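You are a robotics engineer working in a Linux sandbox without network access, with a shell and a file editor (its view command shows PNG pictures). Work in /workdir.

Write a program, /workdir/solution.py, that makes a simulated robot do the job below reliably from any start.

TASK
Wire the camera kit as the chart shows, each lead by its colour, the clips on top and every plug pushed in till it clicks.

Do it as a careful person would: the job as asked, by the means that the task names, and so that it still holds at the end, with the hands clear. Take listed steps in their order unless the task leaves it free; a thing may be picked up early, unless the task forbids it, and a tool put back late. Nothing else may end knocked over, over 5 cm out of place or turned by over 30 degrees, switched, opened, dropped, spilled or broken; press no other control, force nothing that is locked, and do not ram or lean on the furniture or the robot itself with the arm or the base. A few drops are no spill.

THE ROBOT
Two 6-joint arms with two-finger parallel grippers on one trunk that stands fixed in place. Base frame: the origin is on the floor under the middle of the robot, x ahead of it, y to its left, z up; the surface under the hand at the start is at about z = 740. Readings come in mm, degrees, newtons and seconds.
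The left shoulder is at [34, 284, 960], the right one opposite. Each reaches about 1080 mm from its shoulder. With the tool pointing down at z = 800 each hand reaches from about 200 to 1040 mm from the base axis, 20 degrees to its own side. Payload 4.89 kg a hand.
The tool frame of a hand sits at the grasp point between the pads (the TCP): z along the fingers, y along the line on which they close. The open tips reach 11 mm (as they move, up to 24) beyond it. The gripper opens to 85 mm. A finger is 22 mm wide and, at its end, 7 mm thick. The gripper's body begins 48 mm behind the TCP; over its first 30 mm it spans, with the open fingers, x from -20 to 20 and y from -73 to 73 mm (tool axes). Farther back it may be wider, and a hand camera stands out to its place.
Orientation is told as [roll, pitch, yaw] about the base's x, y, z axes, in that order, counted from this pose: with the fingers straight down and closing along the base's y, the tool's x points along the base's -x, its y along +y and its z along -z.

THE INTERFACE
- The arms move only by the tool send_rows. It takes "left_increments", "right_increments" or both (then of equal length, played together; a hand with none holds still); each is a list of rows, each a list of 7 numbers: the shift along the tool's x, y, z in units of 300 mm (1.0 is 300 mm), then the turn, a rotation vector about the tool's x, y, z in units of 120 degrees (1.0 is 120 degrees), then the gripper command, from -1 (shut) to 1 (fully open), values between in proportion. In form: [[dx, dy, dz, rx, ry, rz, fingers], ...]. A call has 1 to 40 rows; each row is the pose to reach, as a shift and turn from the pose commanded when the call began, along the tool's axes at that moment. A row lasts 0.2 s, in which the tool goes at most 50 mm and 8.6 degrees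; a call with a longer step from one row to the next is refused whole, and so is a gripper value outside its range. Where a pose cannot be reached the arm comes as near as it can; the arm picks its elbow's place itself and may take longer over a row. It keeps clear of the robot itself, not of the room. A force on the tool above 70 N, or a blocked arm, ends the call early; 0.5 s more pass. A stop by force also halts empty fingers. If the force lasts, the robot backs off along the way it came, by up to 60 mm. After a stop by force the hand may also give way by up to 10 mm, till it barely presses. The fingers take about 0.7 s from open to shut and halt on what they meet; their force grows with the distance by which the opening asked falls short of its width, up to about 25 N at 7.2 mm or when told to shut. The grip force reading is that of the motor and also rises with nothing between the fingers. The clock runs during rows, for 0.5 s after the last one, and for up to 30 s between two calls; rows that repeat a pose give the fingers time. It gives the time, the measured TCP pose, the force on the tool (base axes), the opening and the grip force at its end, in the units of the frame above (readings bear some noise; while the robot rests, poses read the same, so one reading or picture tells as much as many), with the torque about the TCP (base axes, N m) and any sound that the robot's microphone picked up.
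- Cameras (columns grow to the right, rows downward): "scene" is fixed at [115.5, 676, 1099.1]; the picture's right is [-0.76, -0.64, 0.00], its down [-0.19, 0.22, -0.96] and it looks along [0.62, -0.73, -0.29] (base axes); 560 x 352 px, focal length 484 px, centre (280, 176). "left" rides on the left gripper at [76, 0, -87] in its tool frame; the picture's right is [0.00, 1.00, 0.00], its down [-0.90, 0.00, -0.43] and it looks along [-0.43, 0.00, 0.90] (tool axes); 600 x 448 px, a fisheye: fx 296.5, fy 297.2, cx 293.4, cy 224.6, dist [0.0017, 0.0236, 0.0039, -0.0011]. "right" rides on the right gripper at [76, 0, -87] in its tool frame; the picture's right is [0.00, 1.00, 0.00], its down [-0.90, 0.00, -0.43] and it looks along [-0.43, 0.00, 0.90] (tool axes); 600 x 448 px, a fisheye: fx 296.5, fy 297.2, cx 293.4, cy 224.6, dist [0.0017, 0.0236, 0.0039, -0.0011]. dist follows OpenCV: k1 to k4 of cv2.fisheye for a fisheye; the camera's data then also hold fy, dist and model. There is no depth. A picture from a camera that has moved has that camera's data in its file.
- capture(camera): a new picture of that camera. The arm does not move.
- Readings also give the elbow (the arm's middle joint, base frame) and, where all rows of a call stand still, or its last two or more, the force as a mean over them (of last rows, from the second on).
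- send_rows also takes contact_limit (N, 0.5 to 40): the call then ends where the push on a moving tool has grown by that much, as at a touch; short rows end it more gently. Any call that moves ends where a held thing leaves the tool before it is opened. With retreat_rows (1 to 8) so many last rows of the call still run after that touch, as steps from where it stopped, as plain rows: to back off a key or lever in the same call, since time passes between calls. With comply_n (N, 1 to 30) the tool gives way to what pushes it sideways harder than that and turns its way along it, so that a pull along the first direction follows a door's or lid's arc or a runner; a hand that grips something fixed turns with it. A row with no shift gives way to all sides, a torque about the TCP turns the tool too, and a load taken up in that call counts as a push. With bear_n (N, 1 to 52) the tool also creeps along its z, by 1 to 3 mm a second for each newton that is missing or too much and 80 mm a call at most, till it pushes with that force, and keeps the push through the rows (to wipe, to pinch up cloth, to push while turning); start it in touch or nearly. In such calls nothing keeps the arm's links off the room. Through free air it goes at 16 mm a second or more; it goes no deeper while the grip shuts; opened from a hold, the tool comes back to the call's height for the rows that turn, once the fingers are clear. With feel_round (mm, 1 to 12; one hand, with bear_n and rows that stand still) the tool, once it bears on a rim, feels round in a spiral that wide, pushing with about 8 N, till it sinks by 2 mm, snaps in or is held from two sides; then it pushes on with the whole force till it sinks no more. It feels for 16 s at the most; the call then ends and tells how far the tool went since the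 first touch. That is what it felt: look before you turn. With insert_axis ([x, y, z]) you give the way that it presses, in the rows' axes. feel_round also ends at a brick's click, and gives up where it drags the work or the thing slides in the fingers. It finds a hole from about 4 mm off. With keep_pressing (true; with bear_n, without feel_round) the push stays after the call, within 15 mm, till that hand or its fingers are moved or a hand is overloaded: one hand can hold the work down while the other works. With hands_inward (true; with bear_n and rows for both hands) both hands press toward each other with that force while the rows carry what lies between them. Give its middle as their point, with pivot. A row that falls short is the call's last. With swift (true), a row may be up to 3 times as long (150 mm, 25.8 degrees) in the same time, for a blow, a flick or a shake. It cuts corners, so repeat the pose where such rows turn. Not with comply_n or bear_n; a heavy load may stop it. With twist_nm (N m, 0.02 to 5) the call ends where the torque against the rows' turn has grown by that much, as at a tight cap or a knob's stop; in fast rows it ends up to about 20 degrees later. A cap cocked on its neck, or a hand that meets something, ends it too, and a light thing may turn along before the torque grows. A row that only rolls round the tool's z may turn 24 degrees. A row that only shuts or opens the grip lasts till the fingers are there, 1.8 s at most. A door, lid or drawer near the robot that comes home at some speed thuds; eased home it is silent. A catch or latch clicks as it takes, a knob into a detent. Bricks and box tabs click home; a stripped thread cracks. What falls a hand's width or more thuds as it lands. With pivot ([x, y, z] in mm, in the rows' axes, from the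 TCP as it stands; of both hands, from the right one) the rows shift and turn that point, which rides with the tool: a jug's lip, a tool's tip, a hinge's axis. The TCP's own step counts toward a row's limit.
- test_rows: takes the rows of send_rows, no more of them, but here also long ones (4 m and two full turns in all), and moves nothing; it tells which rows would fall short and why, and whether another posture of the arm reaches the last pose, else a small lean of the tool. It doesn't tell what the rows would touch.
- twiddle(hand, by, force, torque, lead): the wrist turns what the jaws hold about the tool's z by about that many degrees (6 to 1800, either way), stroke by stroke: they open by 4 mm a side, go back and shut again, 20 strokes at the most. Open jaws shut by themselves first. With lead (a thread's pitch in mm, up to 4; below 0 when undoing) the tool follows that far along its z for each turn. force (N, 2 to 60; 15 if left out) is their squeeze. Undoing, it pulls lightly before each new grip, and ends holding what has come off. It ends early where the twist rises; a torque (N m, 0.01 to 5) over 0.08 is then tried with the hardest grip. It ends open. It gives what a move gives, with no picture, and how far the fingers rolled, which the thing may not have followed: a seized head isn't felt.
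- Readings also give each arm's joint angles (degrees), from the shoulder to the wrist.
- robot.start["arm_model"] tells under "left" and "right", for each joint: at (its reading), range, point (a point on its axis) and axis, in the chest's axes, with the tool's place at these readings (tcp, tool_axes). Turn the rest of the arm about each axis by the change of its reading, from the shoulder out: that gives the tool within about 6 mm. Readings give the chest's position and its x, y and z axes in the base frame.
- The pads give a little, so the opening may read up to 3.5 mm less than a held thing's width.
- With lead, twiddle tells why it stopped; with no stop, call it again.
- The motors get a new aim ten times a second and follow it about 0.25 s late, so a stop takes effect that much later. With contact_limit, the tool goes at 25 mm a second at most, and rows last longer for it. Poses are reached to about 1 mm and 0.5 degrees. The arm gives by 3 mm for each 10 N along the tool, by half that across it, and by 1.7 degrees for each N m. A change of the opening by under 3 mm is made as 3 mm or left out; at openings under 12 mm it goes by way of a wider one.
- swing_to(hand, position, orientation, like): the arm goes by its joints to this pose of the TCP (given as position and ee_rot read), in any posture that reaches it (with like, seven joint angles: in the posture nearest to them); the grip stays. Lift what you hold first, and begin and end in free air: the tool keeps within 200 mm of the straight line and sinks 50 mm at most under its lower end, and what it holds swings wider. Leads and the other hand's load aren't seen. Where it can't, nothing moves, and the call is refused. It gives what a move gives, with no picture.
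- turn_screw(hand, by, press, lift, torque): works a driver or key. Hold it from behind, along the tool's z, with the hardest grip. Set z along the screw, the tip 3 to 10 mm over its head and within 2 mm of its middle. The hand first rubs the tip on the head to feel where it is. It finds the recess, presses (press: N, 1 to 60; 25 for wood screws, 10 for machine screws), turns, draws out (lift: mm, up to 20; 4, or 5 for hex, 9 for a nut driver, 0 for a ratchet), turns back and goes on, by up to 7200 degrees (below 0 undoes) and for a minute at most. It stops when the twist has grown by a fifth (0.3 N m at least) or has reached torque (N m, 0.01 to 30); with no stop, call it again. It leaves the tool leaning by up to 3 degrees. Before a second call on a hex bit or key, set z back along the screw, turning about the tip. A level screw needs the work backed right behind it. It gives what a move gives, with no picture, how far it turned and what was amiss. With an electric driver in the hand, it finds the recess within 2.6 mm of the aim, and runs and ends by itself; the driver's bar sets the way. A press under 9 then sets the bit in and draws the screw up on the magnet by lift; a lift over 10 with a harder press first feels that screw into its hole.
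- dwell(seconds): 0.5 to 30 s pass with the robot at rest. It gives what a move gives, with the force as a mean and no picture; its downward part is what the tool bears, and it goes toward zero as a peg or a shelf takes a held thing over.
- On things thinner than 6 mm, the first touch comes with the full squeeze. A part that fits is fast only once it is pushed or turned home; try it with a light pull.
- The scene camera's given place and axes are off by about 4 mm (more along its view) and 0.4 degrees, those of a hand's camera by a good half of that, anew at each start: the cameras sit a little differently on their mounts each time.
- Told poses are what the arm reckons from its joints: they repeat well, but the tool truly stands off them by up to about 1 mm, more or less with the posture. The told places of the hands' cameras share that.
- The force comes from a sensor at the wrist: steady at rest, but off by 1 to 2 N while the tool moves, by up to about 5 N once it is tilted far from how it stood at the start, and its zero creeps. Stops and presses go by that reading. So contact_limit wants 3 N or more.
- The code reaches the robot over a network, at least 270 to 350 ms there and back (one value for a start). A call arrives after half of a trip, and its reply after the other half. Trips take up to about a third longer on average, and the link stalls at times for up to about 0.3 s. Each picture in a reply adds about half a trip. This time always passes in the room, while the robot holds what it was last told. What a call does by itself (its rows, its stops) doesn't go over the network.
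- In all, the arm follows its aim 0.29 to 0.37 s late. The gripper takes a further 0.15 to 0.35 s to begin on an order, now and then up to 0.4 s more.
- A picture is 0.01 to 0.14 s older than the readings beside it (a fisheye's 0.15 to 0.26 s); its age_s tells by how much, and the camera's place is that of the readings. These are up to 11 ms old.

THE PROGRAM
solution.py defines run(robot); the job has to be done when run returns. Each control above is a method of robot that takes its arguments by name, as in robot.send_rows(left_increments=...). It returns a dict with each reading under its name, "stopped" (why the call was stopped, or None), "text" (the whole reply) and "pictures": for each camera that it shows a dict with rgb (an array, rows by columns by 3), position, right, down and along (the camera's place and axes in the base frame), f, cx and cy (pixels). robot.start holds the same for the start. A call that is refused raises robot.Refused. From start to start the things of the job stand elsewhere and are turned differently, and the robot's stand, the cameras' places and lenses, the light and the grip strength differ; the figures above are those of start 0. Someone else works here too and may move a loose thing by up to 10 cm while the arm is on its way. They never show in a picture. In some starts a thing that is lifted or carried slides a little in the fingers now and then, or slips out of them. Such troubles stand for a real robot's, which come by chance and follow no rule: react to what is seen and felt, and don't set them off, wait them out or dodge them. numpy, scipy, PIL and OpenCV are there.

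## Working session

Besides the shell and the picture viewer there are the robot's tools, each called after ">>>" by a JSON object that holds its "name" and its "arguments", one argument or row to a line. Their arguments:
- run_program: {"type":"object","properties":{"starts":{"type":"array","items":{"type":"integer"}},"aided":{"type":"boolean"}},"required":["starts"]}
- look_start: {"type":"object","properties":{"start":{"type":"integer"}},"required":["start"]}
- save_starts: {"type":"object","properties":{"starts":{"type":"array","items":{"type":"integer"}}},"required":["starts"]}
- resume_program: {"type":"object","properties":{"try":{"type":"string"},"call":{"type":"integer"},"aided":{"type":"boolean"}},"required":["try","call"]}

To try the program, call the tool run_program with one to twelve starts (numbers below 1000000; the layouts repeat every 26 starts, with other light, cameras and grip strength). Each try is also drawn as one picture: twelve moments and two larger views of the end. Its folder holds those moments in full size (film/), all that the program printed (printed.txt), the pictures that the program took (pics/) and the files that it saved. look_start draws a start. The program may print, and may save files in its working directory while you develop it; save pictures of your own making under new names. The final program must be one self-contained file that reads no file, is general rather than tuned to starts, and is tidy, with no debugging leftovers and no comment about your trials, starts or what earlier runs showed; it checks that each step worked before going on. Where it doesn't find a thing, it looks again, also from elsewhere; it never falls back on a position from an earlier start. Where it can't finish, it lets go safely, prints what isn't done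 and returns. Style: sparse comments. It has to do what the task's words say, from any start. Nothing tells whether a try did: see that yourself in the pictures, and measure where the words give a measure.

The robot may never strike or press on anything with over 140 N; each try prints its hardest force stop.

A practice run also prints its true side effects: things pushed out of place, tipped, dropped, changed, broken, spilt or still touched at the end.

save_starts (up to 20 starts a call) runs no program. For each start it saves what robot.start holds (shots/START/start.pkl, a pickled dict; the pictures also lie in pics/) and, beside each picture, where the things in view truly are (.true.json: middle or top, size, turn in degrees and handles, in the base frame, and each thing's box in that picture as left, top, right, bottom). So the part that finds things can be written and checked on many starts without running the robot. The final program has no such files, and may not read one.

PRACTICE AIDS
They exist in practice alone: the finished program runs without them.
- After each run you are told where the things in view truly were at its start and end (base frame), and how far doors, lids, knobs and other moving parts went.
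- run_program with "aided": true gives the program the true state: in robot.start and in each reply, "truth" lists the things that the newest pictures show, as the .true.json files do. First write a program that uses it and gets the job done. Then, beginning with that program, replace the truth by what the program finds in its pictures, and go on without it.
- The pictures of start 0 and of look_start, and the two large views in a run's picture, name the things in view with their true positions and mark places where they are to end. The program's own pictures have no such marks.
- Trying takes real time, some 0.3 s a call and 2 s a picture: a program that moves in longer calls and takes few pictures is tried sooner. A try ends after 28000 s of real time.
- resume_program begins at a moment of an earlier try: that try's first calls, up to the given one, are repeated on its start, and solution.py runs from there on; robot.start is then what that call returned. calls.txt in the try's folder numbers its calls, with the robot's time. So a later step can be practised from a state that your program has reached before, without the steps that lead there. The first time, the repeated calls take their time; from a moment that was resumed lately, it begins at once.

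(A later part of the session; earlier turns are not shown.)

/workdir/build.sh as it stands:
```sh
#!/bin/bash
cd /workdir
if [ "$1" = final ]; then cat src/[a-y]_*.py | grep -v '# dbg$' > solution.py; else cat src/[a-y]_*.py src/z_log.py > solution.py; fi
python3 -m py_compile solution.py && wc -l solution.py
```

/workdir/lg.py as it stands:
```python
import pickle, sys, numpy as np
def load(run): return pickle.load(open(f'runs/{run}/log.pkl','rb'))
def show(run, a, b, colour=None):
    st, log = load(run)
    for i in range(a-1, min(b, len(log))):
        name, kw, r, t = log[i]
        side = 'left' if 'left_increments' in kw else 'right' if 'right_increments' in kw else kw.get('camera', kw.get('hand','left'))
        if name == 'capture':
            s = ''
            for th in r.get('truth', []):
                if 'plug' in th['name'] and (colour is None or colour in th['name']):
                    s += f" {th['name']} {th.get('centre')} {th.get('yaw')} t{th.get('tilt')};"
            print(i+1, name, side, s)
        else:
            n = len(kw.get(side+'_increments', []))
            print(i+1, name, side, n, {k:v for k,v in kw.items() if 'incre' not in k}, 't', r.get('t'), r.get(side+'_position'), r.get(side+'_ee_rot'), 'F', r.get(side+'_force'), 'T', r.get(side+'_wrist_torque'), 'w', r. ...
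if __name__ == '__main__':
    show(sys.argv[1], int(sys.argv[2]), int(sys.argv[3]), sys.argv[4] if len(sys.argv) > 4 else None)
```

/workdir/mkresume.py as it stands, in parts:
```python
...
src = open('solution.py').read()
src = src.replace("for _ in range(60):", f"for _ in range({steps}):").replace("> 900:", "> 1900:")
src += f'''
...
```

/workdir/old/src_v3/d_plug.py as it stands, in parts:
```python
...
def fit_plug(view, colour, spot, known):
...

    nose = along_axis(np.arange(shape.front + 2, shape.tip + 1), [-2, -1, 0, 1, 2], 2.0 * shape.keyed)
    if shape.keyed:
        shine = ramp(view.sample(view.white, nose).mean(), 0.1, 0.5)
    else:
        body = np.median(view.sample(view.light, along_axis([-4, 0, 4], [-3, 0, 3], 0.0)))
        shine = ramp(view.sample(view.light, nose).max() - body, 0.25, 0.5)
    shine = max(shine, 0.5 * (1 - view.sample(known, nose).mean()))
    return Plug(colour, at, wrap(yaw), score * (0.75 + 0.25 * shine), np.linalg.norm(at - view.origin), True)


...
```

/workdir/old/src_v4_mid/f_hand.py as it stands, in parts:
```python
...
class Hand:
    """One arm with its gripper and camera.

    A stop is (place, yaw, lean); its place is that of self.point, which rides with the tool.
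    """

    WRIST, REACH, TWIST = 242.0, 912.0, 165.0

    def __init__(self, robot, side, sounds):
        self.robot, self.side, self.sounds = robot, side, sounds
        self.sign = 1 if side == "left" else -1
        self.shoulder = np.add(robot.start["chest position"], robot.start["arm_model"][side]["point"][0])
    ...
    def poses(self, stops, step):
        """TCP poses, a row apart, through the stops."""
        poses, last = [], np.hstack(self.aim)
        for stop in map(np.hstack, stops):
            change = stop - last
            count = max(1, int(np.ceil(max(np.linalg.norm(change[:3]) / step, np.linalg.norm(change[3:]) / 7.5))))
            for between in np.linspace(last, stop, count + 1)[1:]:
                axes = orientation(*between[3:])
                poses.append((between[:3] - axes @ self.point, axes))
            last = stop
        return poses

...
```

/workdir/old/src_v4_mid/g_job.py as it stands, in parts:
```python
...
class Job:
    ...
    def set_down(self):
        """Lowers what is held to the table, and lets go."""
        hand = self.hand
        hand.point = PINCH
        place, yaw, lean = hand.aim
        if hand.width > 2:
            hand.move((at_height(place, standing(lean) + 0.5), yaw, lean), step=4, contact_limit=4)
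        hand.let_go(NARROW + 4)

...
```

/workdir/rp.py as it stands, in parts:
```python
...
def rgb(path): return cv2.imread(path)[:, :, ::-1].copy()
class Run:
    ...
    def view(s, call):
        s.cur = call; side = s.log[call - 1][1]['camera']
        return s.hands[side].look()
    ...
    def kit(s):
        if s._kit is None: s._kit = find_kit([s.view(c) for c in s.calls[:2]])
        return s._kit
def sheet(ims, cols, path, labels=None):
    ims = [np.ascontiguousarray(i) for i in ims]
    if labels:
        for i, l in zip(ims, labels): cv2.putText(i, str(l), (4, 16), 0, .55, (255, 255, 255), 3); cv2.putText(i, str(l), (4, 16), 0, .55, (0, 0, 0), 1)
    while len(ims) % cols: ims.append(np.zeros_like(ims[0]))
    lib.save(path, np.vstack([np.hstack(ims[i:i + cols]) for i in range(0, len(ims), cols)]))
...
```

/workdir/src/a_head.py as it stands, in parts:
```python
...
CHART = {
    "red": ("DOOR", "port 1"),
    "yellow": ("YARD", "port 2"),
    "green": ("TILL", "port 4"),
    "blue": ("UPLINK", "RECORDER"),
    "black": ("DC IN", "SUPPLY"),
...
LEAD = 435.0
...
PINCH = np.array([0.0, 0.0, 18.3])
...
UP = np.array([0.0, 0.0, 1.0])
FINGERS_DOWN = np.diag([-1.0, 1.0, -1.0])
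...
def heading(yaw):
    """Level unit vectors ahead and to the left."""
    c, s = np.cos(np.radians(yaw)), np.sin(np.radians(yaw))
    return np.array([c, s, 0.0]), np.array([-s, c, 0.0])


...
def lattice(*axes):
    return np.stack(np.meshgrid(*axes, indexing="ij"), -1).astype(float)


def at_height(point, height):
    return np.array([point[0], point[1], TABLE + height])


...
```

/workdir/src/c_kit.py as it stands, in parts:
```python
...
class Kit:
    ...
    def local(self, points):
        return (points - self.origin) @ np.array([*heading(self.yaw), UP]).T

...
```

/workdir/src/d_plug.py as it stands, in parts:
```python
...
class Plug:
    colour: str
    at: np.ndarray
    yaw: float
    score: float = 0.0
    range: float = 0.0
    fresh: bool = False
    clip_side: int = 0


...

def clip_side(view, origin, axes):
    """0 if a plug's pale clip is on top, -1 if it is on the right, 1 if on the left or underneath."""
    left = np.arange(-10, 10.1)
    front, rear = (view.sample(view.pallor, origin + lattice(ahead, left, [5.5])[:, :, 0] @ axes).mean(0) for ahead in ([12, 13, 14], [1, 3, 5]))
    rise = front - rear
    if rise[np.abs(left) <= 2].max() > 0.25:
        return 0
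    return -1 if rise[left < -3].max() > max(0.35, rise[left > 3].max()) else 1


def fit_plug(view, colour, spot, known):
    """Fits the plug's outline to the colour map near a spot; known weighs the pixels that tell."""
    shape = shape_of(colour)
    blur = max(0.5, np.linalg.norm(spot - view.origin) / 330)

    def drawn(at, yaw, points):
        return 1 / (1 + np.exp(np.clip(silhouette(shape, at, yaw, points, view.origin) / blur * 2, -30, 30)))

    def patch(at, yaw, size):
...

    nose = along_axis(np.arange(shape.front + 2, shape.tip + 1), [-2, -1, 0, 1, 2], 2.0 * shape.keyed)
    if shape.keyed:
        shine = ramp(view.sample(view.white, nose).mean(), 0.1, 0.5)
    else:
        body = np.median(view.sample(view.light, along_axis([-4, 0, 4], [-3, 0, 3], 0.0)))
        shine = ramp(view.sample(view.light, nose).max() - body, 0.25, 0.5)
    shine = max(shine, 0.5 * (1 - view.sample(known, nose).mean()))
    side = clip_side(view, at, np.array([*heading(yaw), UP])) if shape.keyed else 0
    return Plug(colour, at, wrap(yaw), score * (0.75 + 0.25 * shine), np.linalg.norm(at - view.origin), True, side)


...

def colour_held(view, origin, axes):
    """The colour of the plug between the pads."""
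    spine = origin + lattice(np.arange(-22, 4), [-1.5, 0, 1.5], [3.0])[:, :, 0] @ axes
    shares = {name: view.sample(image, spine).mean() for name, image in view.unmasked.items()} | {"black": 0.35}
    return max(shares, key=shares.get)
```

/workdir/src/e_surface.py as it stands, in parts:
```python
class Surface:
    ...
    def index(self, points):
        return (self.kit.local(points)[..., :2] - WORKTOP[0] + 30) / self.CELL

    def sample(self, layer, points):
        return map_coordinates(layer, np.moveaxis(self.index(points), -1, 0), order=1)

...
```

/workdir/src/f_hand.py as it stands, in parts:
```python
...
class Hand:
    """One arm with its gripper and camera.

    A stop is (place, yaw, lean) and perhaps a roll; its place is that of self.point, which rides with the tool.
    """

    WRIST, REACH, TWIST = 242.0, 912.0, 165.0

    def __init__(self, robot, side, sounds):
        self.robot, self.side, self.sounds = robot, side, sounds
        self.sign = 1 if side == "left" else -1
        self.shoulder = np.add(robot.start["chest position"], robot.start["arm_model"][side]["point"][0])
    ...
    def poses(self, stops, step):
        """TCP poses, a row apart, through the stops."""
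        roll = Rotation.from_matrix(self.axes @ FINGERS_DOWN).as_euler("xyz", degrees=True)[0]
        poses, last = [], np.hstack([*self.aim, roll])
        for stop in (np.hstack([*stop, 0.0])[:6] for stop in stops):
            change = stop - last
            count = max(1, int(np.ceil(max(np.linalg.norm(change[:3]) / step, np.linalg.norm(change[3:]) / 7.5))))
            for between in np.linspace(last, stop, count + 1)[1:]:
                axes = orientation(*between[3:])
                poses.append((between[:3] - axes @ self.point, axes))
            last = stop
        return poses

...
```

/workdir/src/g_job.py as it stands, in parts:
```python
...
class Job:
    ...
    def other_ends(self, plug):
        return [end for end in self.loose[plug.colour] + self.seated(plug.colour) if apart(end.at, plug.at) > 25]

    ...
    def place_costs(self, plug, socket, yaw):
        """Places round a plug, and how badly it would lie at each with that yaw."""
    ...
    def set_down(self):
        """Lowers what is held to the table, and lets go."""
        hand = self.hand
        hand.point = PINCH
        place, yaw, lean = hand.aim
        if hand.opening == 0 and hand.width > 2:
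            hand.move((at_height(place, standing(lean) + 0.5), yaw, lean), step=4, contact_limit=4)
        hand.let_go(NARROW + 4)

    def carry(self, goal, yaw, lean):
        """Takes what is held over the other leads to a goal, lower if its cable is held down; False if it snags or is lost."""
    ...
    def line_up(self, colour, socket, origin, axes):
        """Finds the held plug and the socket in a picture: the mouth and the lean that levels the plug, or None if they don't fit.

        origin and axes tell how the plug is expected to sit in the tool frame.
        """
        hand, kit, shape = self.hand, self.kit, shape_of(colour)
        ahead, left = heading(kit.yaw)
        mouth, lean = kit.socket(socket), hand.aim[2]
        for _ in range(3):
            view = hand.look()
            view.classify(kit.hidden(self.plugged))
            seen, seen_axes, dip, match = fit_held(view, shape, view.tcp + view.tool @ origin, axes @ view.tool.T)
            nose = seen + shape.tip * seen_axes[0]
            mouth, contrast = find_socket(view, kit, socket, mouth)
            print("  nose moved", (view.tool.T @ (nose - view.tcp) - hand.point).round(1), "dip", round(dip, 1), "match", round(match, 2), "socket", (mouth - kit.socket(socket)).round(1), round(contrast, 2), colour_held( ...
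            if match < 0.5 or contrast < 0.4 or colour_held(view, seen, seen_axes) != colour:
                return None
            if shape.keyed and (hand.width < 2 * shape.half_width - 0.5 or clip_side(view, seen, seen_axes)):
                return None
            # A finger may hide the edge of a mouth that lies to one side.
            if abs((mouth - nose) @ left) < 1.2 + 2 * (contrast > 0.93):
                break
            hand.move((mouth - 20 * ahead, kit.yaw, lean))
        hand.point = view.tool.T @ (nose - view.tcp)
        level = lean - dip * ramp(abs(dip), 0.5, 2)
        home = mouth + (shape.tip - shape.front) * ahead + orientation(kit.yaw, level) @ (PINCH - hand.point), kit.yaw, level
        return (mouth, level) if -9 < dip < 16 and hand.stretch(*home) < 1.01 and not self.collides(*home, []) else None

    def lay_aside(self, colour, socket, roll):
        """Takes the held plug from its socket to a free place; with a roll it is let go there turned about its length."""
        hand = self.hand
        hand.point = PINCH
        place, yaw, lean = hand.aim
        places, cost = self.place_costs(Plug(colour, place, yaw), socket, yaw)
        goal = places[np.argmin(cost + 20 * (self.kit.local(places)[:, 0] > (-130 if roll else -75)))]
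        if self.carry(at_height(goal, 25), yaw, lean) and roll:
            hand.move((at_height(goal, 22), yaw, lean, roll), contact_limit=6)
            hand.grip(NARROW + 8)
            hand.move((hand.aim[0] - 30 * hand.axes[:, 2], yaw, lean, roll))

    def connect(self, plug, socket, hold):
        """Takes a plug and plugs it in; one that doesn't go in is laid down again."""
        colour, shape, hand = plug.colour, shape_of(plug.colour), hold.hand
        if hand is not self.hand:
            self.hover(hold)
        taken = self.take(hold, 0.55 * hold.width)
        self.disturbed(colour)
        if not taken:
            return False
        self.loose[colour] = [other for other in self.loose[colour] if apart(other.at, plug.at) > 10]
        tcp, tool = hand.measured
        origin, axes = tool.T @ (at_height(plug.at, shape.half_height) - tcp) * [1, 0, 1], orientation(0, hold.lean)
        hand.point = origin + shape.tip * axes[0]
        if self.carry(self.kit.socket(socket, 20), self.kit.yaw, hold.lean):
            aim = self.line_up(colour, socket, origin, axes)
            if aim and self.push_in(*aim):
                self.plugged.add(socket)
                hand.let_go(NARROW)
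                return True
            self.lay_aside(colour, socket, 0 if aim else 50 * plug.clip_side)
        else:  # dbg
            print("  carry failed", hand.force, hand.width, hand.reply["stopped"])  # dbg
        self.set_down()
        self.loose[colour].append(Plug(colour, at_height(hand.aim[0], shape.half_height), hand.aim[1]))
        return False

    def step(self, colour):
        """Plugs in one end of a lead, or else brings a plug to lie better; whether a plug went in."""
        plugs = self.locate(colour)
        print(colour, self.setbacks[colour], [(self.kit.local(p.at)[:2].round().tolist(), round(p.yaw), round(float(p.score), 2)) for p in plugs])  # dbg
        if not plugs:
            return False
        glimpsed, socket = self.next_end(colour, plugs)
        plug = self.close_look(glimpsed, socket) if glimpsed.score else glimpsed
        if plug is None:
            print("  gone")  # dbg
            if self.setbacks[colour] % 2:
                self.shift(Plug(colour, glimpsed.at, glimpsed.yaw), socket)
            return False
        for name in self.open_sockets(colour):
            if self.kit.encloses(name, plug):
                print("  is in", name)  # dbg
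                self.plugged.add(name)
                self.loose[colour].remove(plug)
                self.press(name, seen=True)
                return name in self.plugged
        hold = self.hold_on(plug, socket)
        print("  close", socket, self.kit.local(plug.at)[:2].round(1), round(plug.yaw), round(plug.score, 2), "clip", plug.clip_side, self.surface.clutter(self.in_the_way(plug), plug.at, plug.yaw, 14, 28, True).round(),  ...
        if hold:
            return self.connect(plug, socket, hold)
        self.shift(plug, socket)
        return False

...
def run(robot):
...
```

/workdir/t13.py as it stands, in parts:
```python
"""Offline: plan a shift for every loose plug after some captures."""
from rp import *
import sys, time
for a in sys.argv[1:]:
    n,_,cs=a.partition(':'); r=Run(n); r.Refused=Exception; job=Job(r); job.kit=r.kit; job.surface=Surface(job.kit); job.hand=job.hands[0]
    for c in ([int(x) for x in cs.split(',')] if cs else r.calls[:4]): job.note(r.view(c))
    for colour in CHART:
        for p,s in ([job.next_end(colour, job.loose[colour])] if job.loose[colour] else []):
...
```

View /workdir/v/s.png

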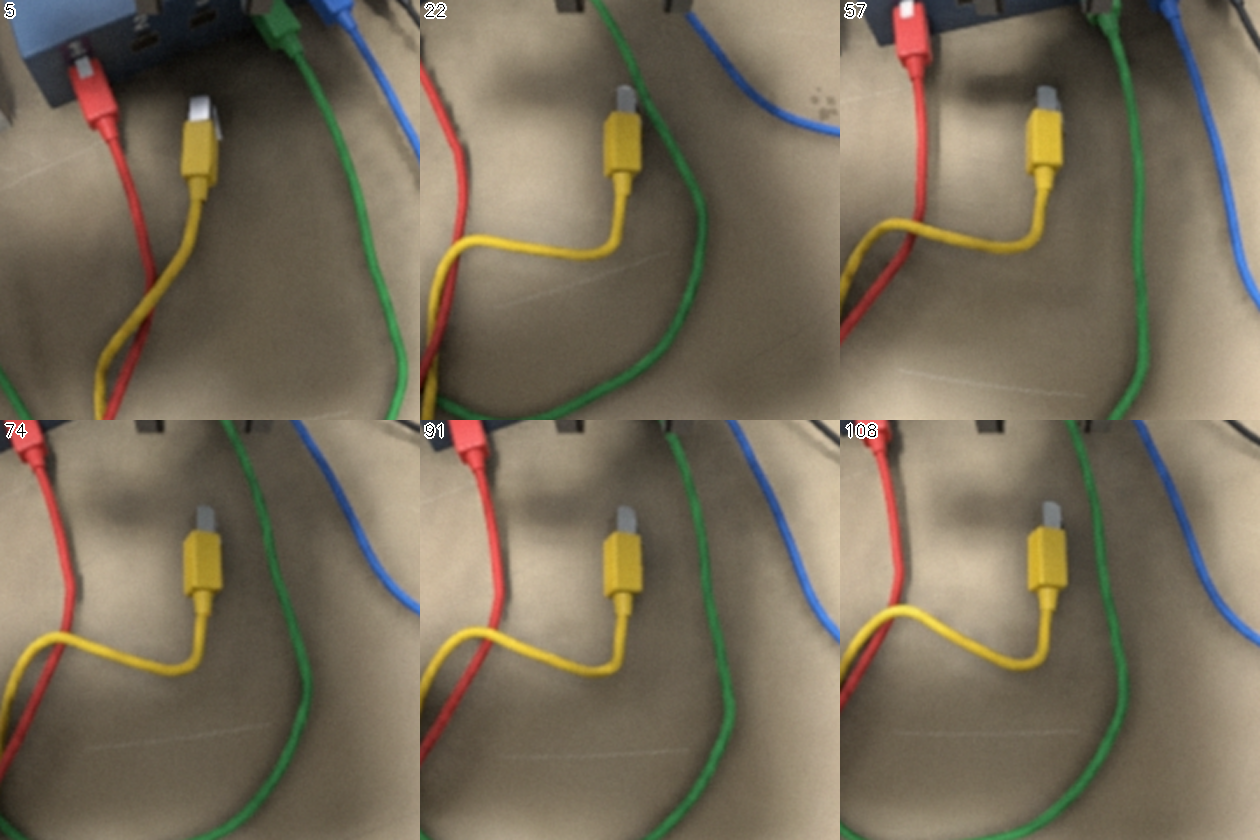

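```bash
cd /workdir && cat > ed.py <<'EOF'
def sub(path, old, new):
    s = open(path).read()
    assert s.count(old) == 1, (path, old, s.count(old))
    open(path, 'w').write(s.replace(old, new))
def between(path, a, b, new):
    s = open(path).read()
    i = s.index(a); j = s.index(b, i)
    open(path, 'w').write(s[:i] + new + s[j:])
A, B, C, D, E, F, G = ['src/' + n for n in 'a_head.py b_cam.py c_kit.py d_plug.py e_surface.py f_hand.py g_job.py'.split()]
EOF
python3 - <<'EOF'
from ed import *
sub(F, "A stop is (place, yaw, lean) and perhaps a roll; its place", "A stop is (place, yaw, lean); its place")
sub(F, '''        roll = Rotation.from_matrix(self.axes @ FINGERS_DOWN).as_euler("xyz", degrees=True)[0]
        poses, last = [], np.hstack([*self.aim, roll])
        for stop in (np.hstack([*stop, 0.0])[:6] for stop in stops):
''', '''        poses, last = [], np.hstack(self.aim)
        for stop in map(np.hstack, stops):
''')
between(G, '    def lay_aside(', '    def connect(', '''    def lay_aside(self, colour, socket, twisted):
        """Takes the held plug from its socket to a free place; a twisted lead is laid out straight, so that it can unwind."""
        self.hand.point = PINCH
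        place, yaw, lean = self.hand.aim
        plug = Plug(colour, place, yaw)
        if twisted and self.other_ends(plug):
            yaw += 130 if socket == CHART[colour][0] else -130
            goal = self.other_ends(plug)[0].at + (LEAD - 45) * heading(yaw)[0]
        else:
            places, cost = self.place_costs(plug, socket, yaw)
            goal = places[np.argmin(cost + 20 * (self.kit.local(places)[:, 0] > -75))]
        self.carry(at_height(goal, 25), yaw, lean)

''')
sub(G, "self.lay_aside(colour, socket, 0 if aim else 50 * plug.clip_side)", "self.lay_aside(colour, socket, plug.clip_side != 0)")
sub(G, "if hand.opening == 0 and hand.width > 2:", "if hand.width > 2:")
EOF
python3 mkresume.py 017_start28 333 3
```

```text
1445 solution.py
{'YARD', 'port 1', 'DOOR', 'SUPPLY', 'RECORDER', 'DC IN', 'UPLINK', 'port 4', 'TILL'}
```

>>> {"name": "resume_program", "arguments": {
  "try": "017_start28",
  "call": 333,
  "aided": true
}}

```text
start 28: the program ran to its end; ended at 924 s after 56 calls; force stops 0; side effects: none; picture: runs/019_start28/film.png
truly, at the start (base frame, mm): red lead middle [528.0, 233.0, 744.0]; red plug middle [671.0, 234.0, 746.0], turned -116.0 degrees; red plug middle [615.0, 119.0, 747.0], turned -116.0 degrees; yellow lead middle [582.0, 363.0, 743.0]; yellow plug middle [714.0, 419.0, 746.0], turned -94.0 degrees; yellow plug middle [705.0, 291.0, 746.0], turned -94.0 degrees; green lead middle [595.0, 157.0, 743.0]; green plug middle [737.0, 176.0, 746.0], turned -109.0 degrees; green plug middle [696.0, 55.0, 746.0], turned -109.0 degrees; blue lead middle [479.0, -130.0, 743.0]; blue plug middle [547.0, -4.0, 746.0], turned -55.0 degrees; blue plug middle [620.0, -109.0, 746.0], turned -56.0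 degrees; black lead middle [462.0, -235.0, 744.0]; black plug middle [591.0, -177.0, 747.0], turned -90.0 degrees; black plug middle [586.0, -306.0, 746.0], turned -96.0 degrees
truly, at the end (base frame, mm): red lead middle [660.0, 241.0, 751.0]; red plug middle [768.0, 390.0, 766.0], turned -90.0 degrees; red plug middle [768.0, 96.0, 766.0], turned -92.0 degrees; yellow lead middle [658.0, 171.0, 775.0]; yellow plug middle [767.0, 284.0, 766.0], turned -86.0 degrees; yellow plug middle [572.0, 56.0, 750.0], turned -49.0 degrees; green lead middle [644.0, 97.0, 750.0]; green plug middle [769.0, 180.0, 766.0], turned -90.0 degrees; green plug middle [769.0, 8.0, 766.0], turned -90.0 degrees; blue lead middle [641.0, -85.0, 751.0]; blue plug middle [769.0, -23.0, 766.0], turned -90.0 degrees; blue plug middle [769.0, -155.0, 766.0], turned -90.0 degrees; black lead middle [657.0, -201.0, 751.0]; black plug middle [767.0, -58.0, 766.0], turned -90.0 degrees; black plug middle [767.0, -342.0, 766.0], turned -90.0 degrees
not done: no plug in port 2
real 400 in calls 392 pictures 9 22
```

```bash
cd /workdir; cat runs/019_start28/say.txt | cut -c1-220; python3 lg.py 019_start28 11 18 yellow| cut -c1-260; cat > rs.py <<'EOF'
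"""Sheet of pictures of a resumed run."""
import cv2, numpy as np, glob, pickle, sys
from rp import sheet, rgb
d='runs/'+sys.argv[1]
fs=sorted(glob.glob(d+'/pics/*.png'))
st,log=pickle.load(open(d+'/log.pkl','rb'))
calls=[i+1 for i,x in enumerate(log) if x[0]=='capture']
m=dict(zip(calls,fs[-len(calls):])); print(calls)
cs=[int(c) for c in sys.argv[2].split(',')] if len(sys.argv)>2 else calls
sheet([rgb(m[c])[::-1,::-1] for c in cs],2 if len(cs)<5 else 3,'v/s.png',cs)
EOF
python3 rs.py 019_start28
```

```text
[0] order ('yellow',) {}
[3] yellow 0 [([-57.0, -30.0], -27, 0.85)]
[5]   close port 2 [-55.1 -28.9] -28 0.84 clip -1 [0. 0.] ('left', 0, False, -5.0)
[9]   take -1.1 13.3
[11]   nose moved [-5.9  0.2 -2.7] dip -6.3 match 0.58 socket [-3.  -0.5  0. ] 1.0 yellow 0 13.3
[16] order ('yellow',) {}
[18] yellow 1 [([-231.0, -48.0], -139, 0.83)]
[20]   close port 2 [-230.7  -49.3] -142 0.83 clip 1 [0. 0.] ('left', 0, False, -5.0)
[24]   take -0.9 14.0
[26]   nose moved [-0.2  0.1 -0.4] dip -0.7 match 0.59 socket [-3.4 -0.2  0. ] 0.98 yellow 1 14.0
[31] order ('yellow',) {}
[33] yellow 2 [([-206.0, -34.0], -145, 0.85)]
[35]   close port 2 [-206.8  -35.2] -141 0.88 clip 1 [  0. 137.] ('left', 0, True, -5.0)
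[38]   take 5.0 14.0
[40]   nose moved [-6.2 -0.3 -1.7] dip -4.5 match 0.62 socket [-2.9 -0.4  0. ] 0.93 yellow 0 14.0
[42]   in 0 1.1 8.2 [-0.2  0.2 -0.3] []
[43]   home 0 [12.7 -0.6  2.7] [-3.9  0.   1.7] []
[45]   home -3.5 [12.9 -0.7  3.3] [-27.8   0.7  12.3] []
[47]   home 3.5 [12.8 -0.6  1.7] [-4.7 -0.4  4.7] []
[49]   home -6 [14.2 -0.5  1.9] [-25.2   2.   11.5] []
[56] not done: no plug in port 2
[56] real 400 in calls 392 pictures 9 22
11 capture left  yellow plug [767.0, 284.0, 766.0] -86.0 t90; yellow plug [737.0, 67.0, 769.0] 179.0 t82;
12 send_rows left 24 {'contact_limit': np.float64(6.0)} t 775.0 [503.4, -12.9, 783.3] [-0.2, -5.0, -129.8] F [0.0, 0.2, 0.4] T [0.0, 0.0, 0.01] w 12.9 None | None
13 send_rows left 5 {'contact_limit': 4} t 777.0 [502.7, -13.2, 766.3] [-0.2, -5.0, -129.8] F [0.6, 0.0, 0.6] T [0.01, 0.07, -0.01] w 12.9 None | None
14 send_rows left 1 {} t 778.6 [502.7, -13.2, 766.3] [-0.2, -5.0, -129.8] F [0.1, -0.2, 0.5] T [0.01, 0.02, -0.01] w 24.2 None | None
15 send_rows left 2 {} t 779.9 [503.1, -13.1, 801.1] [0.0, -5.0, -129.8] F [0.2, 0.0, -0.4] T [0.01, 0.02, -0.01] w 24.2 None | None
16 send_rows left 3 {} t 781.5 [502.5, -12.9, 851.3] [0.0, -5.0, -129.8] F [0.1, 0.2, -0.3] T [-0.04, 0.05, 0.0] w 24.2 None | None
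17 send_rows left 18 {} t 786.1 [566.5, 135.8, 1043.7] [0.2, 0.0, 0.3] F [-0.2, -0.2, -0.5] T [0.04, -0.02, -0.01] w 19.9 None | None
18 capture left  yellow plug [767.0, 284.0, 766.0] -86.0 t90; yellow plug [547.0, 42.0, 749.0] -49.0 t90;
[3, 5, 11, 18, 20, 26, 33, 35, 40]
```

View /workdir/v/s.png

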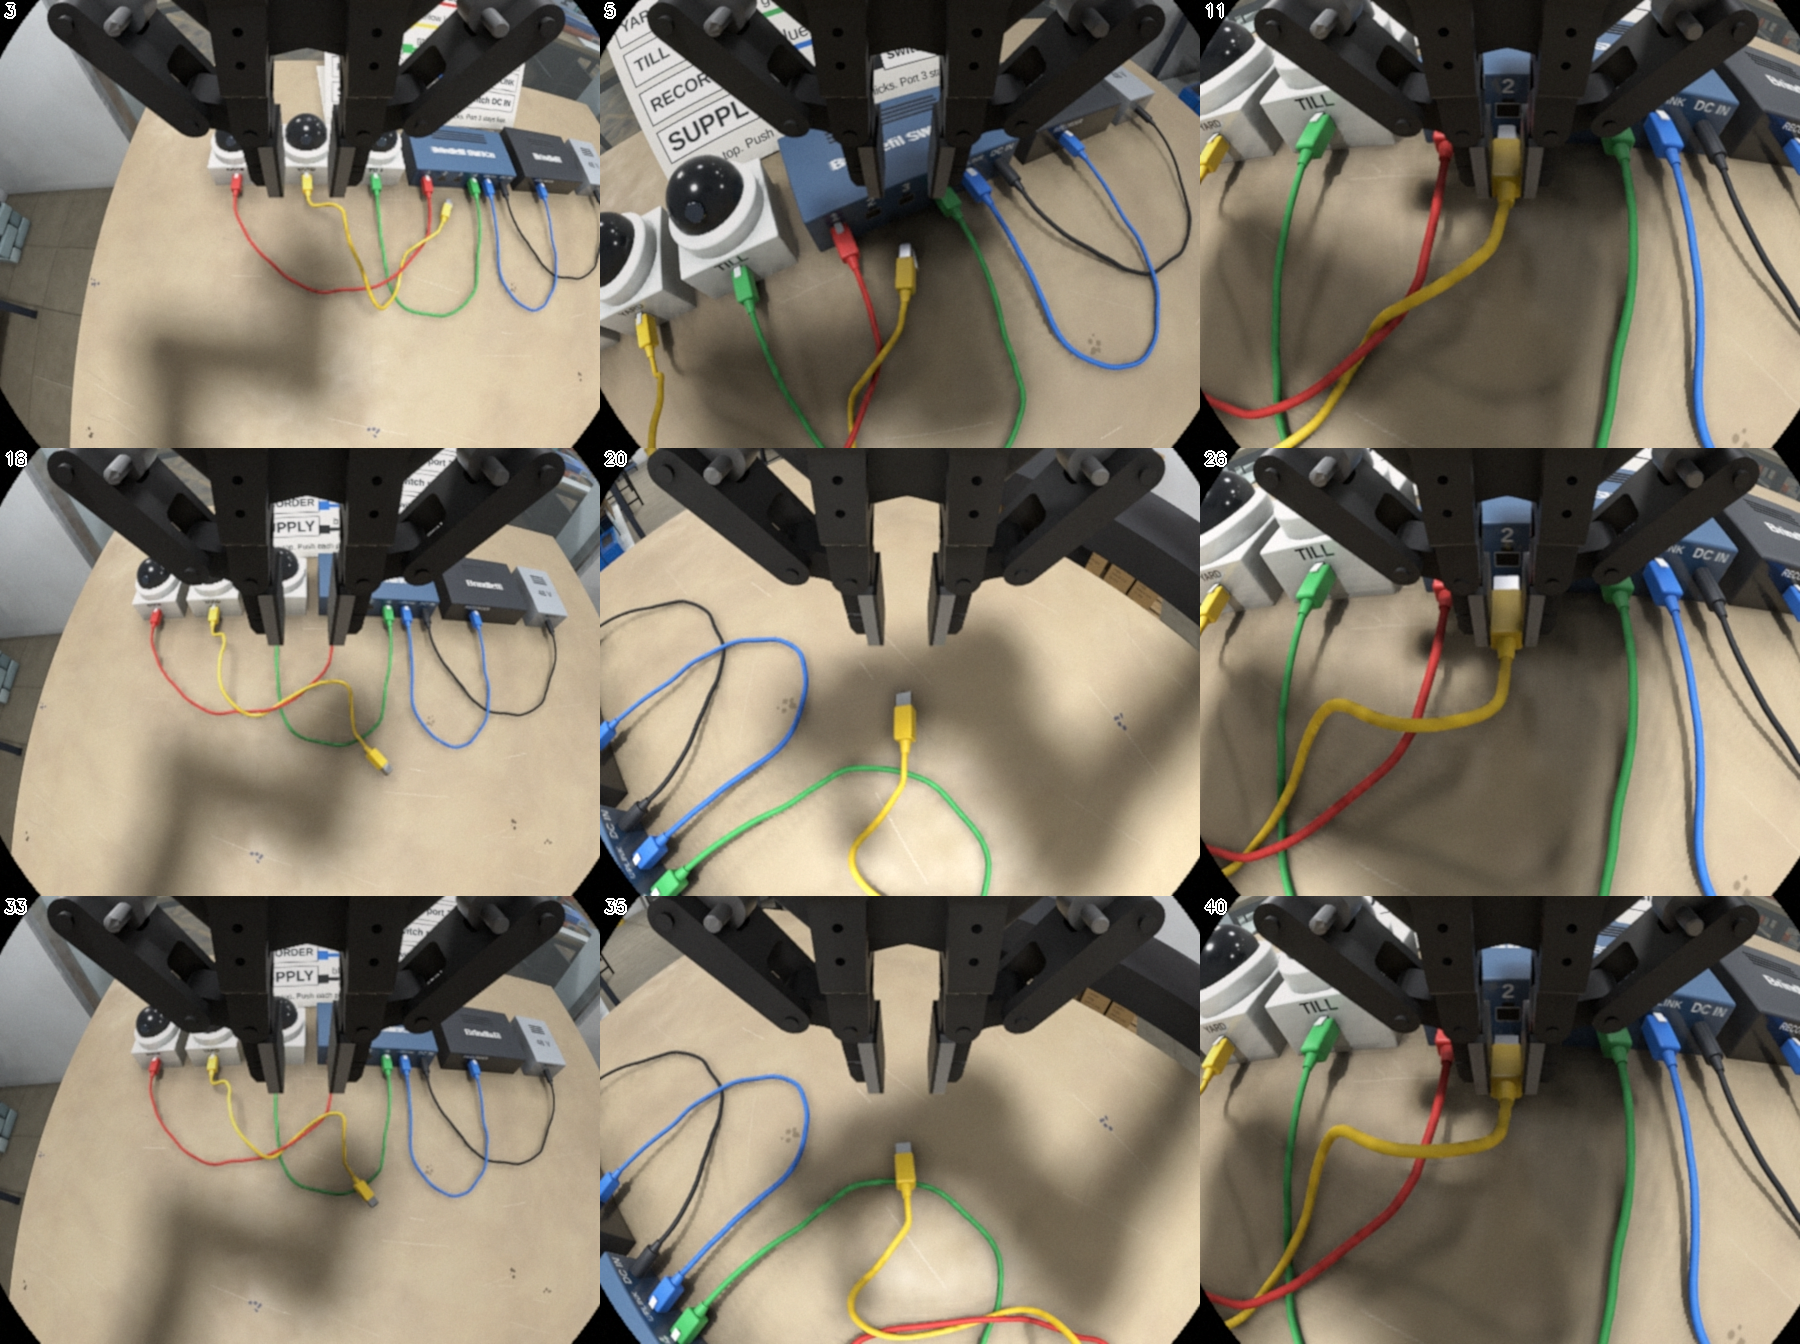

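```bash
cd /workdir && python3 - <<'EOF'
from ed import *
between(G, '    def lay_aside(', '    def connect(', '''    def take_aside(self, colour, socket):
        """Takes the held plug from its socket to a free place."""
        self.hand.point = PINCH
        place, yaw, lean = self.hand.aim
        places, cost = self.place_costs(Plug(colour, place, yaw), socket, yaw)
        self.carry(at_height(places[np.argmin(cost + 20 * (self.kit.local(places)[:, 0] > -75))], 25), yaw, lean)

''')
sub(G, "self.lay_aside(colour, socket, plug.clip_side != 0)", "self.take_aside(colour, socket)")
sub(G, '"clip", plug.clip_side, ', '')
sub(G, "shape.keyed and clip_side(view, seen, seen_axes), hand.width)", "shape.keyed and clip_on_top(view, seen, seen_axes), hand.width)")
sub(G, "(hand.width < 2 * shape.half_width - 0.5 or clip_side(view, seen, seen_axes)):", "(hand.width < 2 * shape.half_width - 0.5 or not clip_on_top(view, seen, seen_axes)):")
sub(D, "    clip_side: int = 0\n", "")
between(D, 'def clip_side(', 'def fit_plug(', '')
sub(D, '''    side = clip_side(view, at, np.array([*heading(yaw), UP])) if shape.keyed else 0
''', '')
sub(D, "np.linalg.norm(at - view.origin), True, side)", "np.linalg.norm(at - view.origin), True)")
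sub(D, 'def colour_held(', '''def clip_on_top(view, origin, axes):
    """Whether the pale clip shows on the front of a plug's body."""
    front, rear = (view.sample(view.pallor, origin + lattice(ahead, np.arange(-2, 3), [5.5])[:, :, 0] @ axes).mean(0)
                   for ahead in ([12, 13, 14], [1, 3, 5]))
    return (front - rear).max() > 0.25


def colour_held(''')
sub('src/z_log.py', "> 900:", "> 1000:")
EOF
sed -i 's/"> 900:", "> 1900:"/"> 1000:", "> 2200:"/' mkresume.py
./build.sh && python3 t13.py 017_start28 2>&1 | tail -3 | cut -c1-200
```

```text
1434 solution.py
    SUPPLY [-199. -399.] -7 0.92 False upset 0.0
  pull plan black [-199. -399.] -7 [138. -36.] back 0 turn 7 raised False clutter 0 cost 0.58 315
     SUPPLY [-199. -399.    6.] 0.2
```

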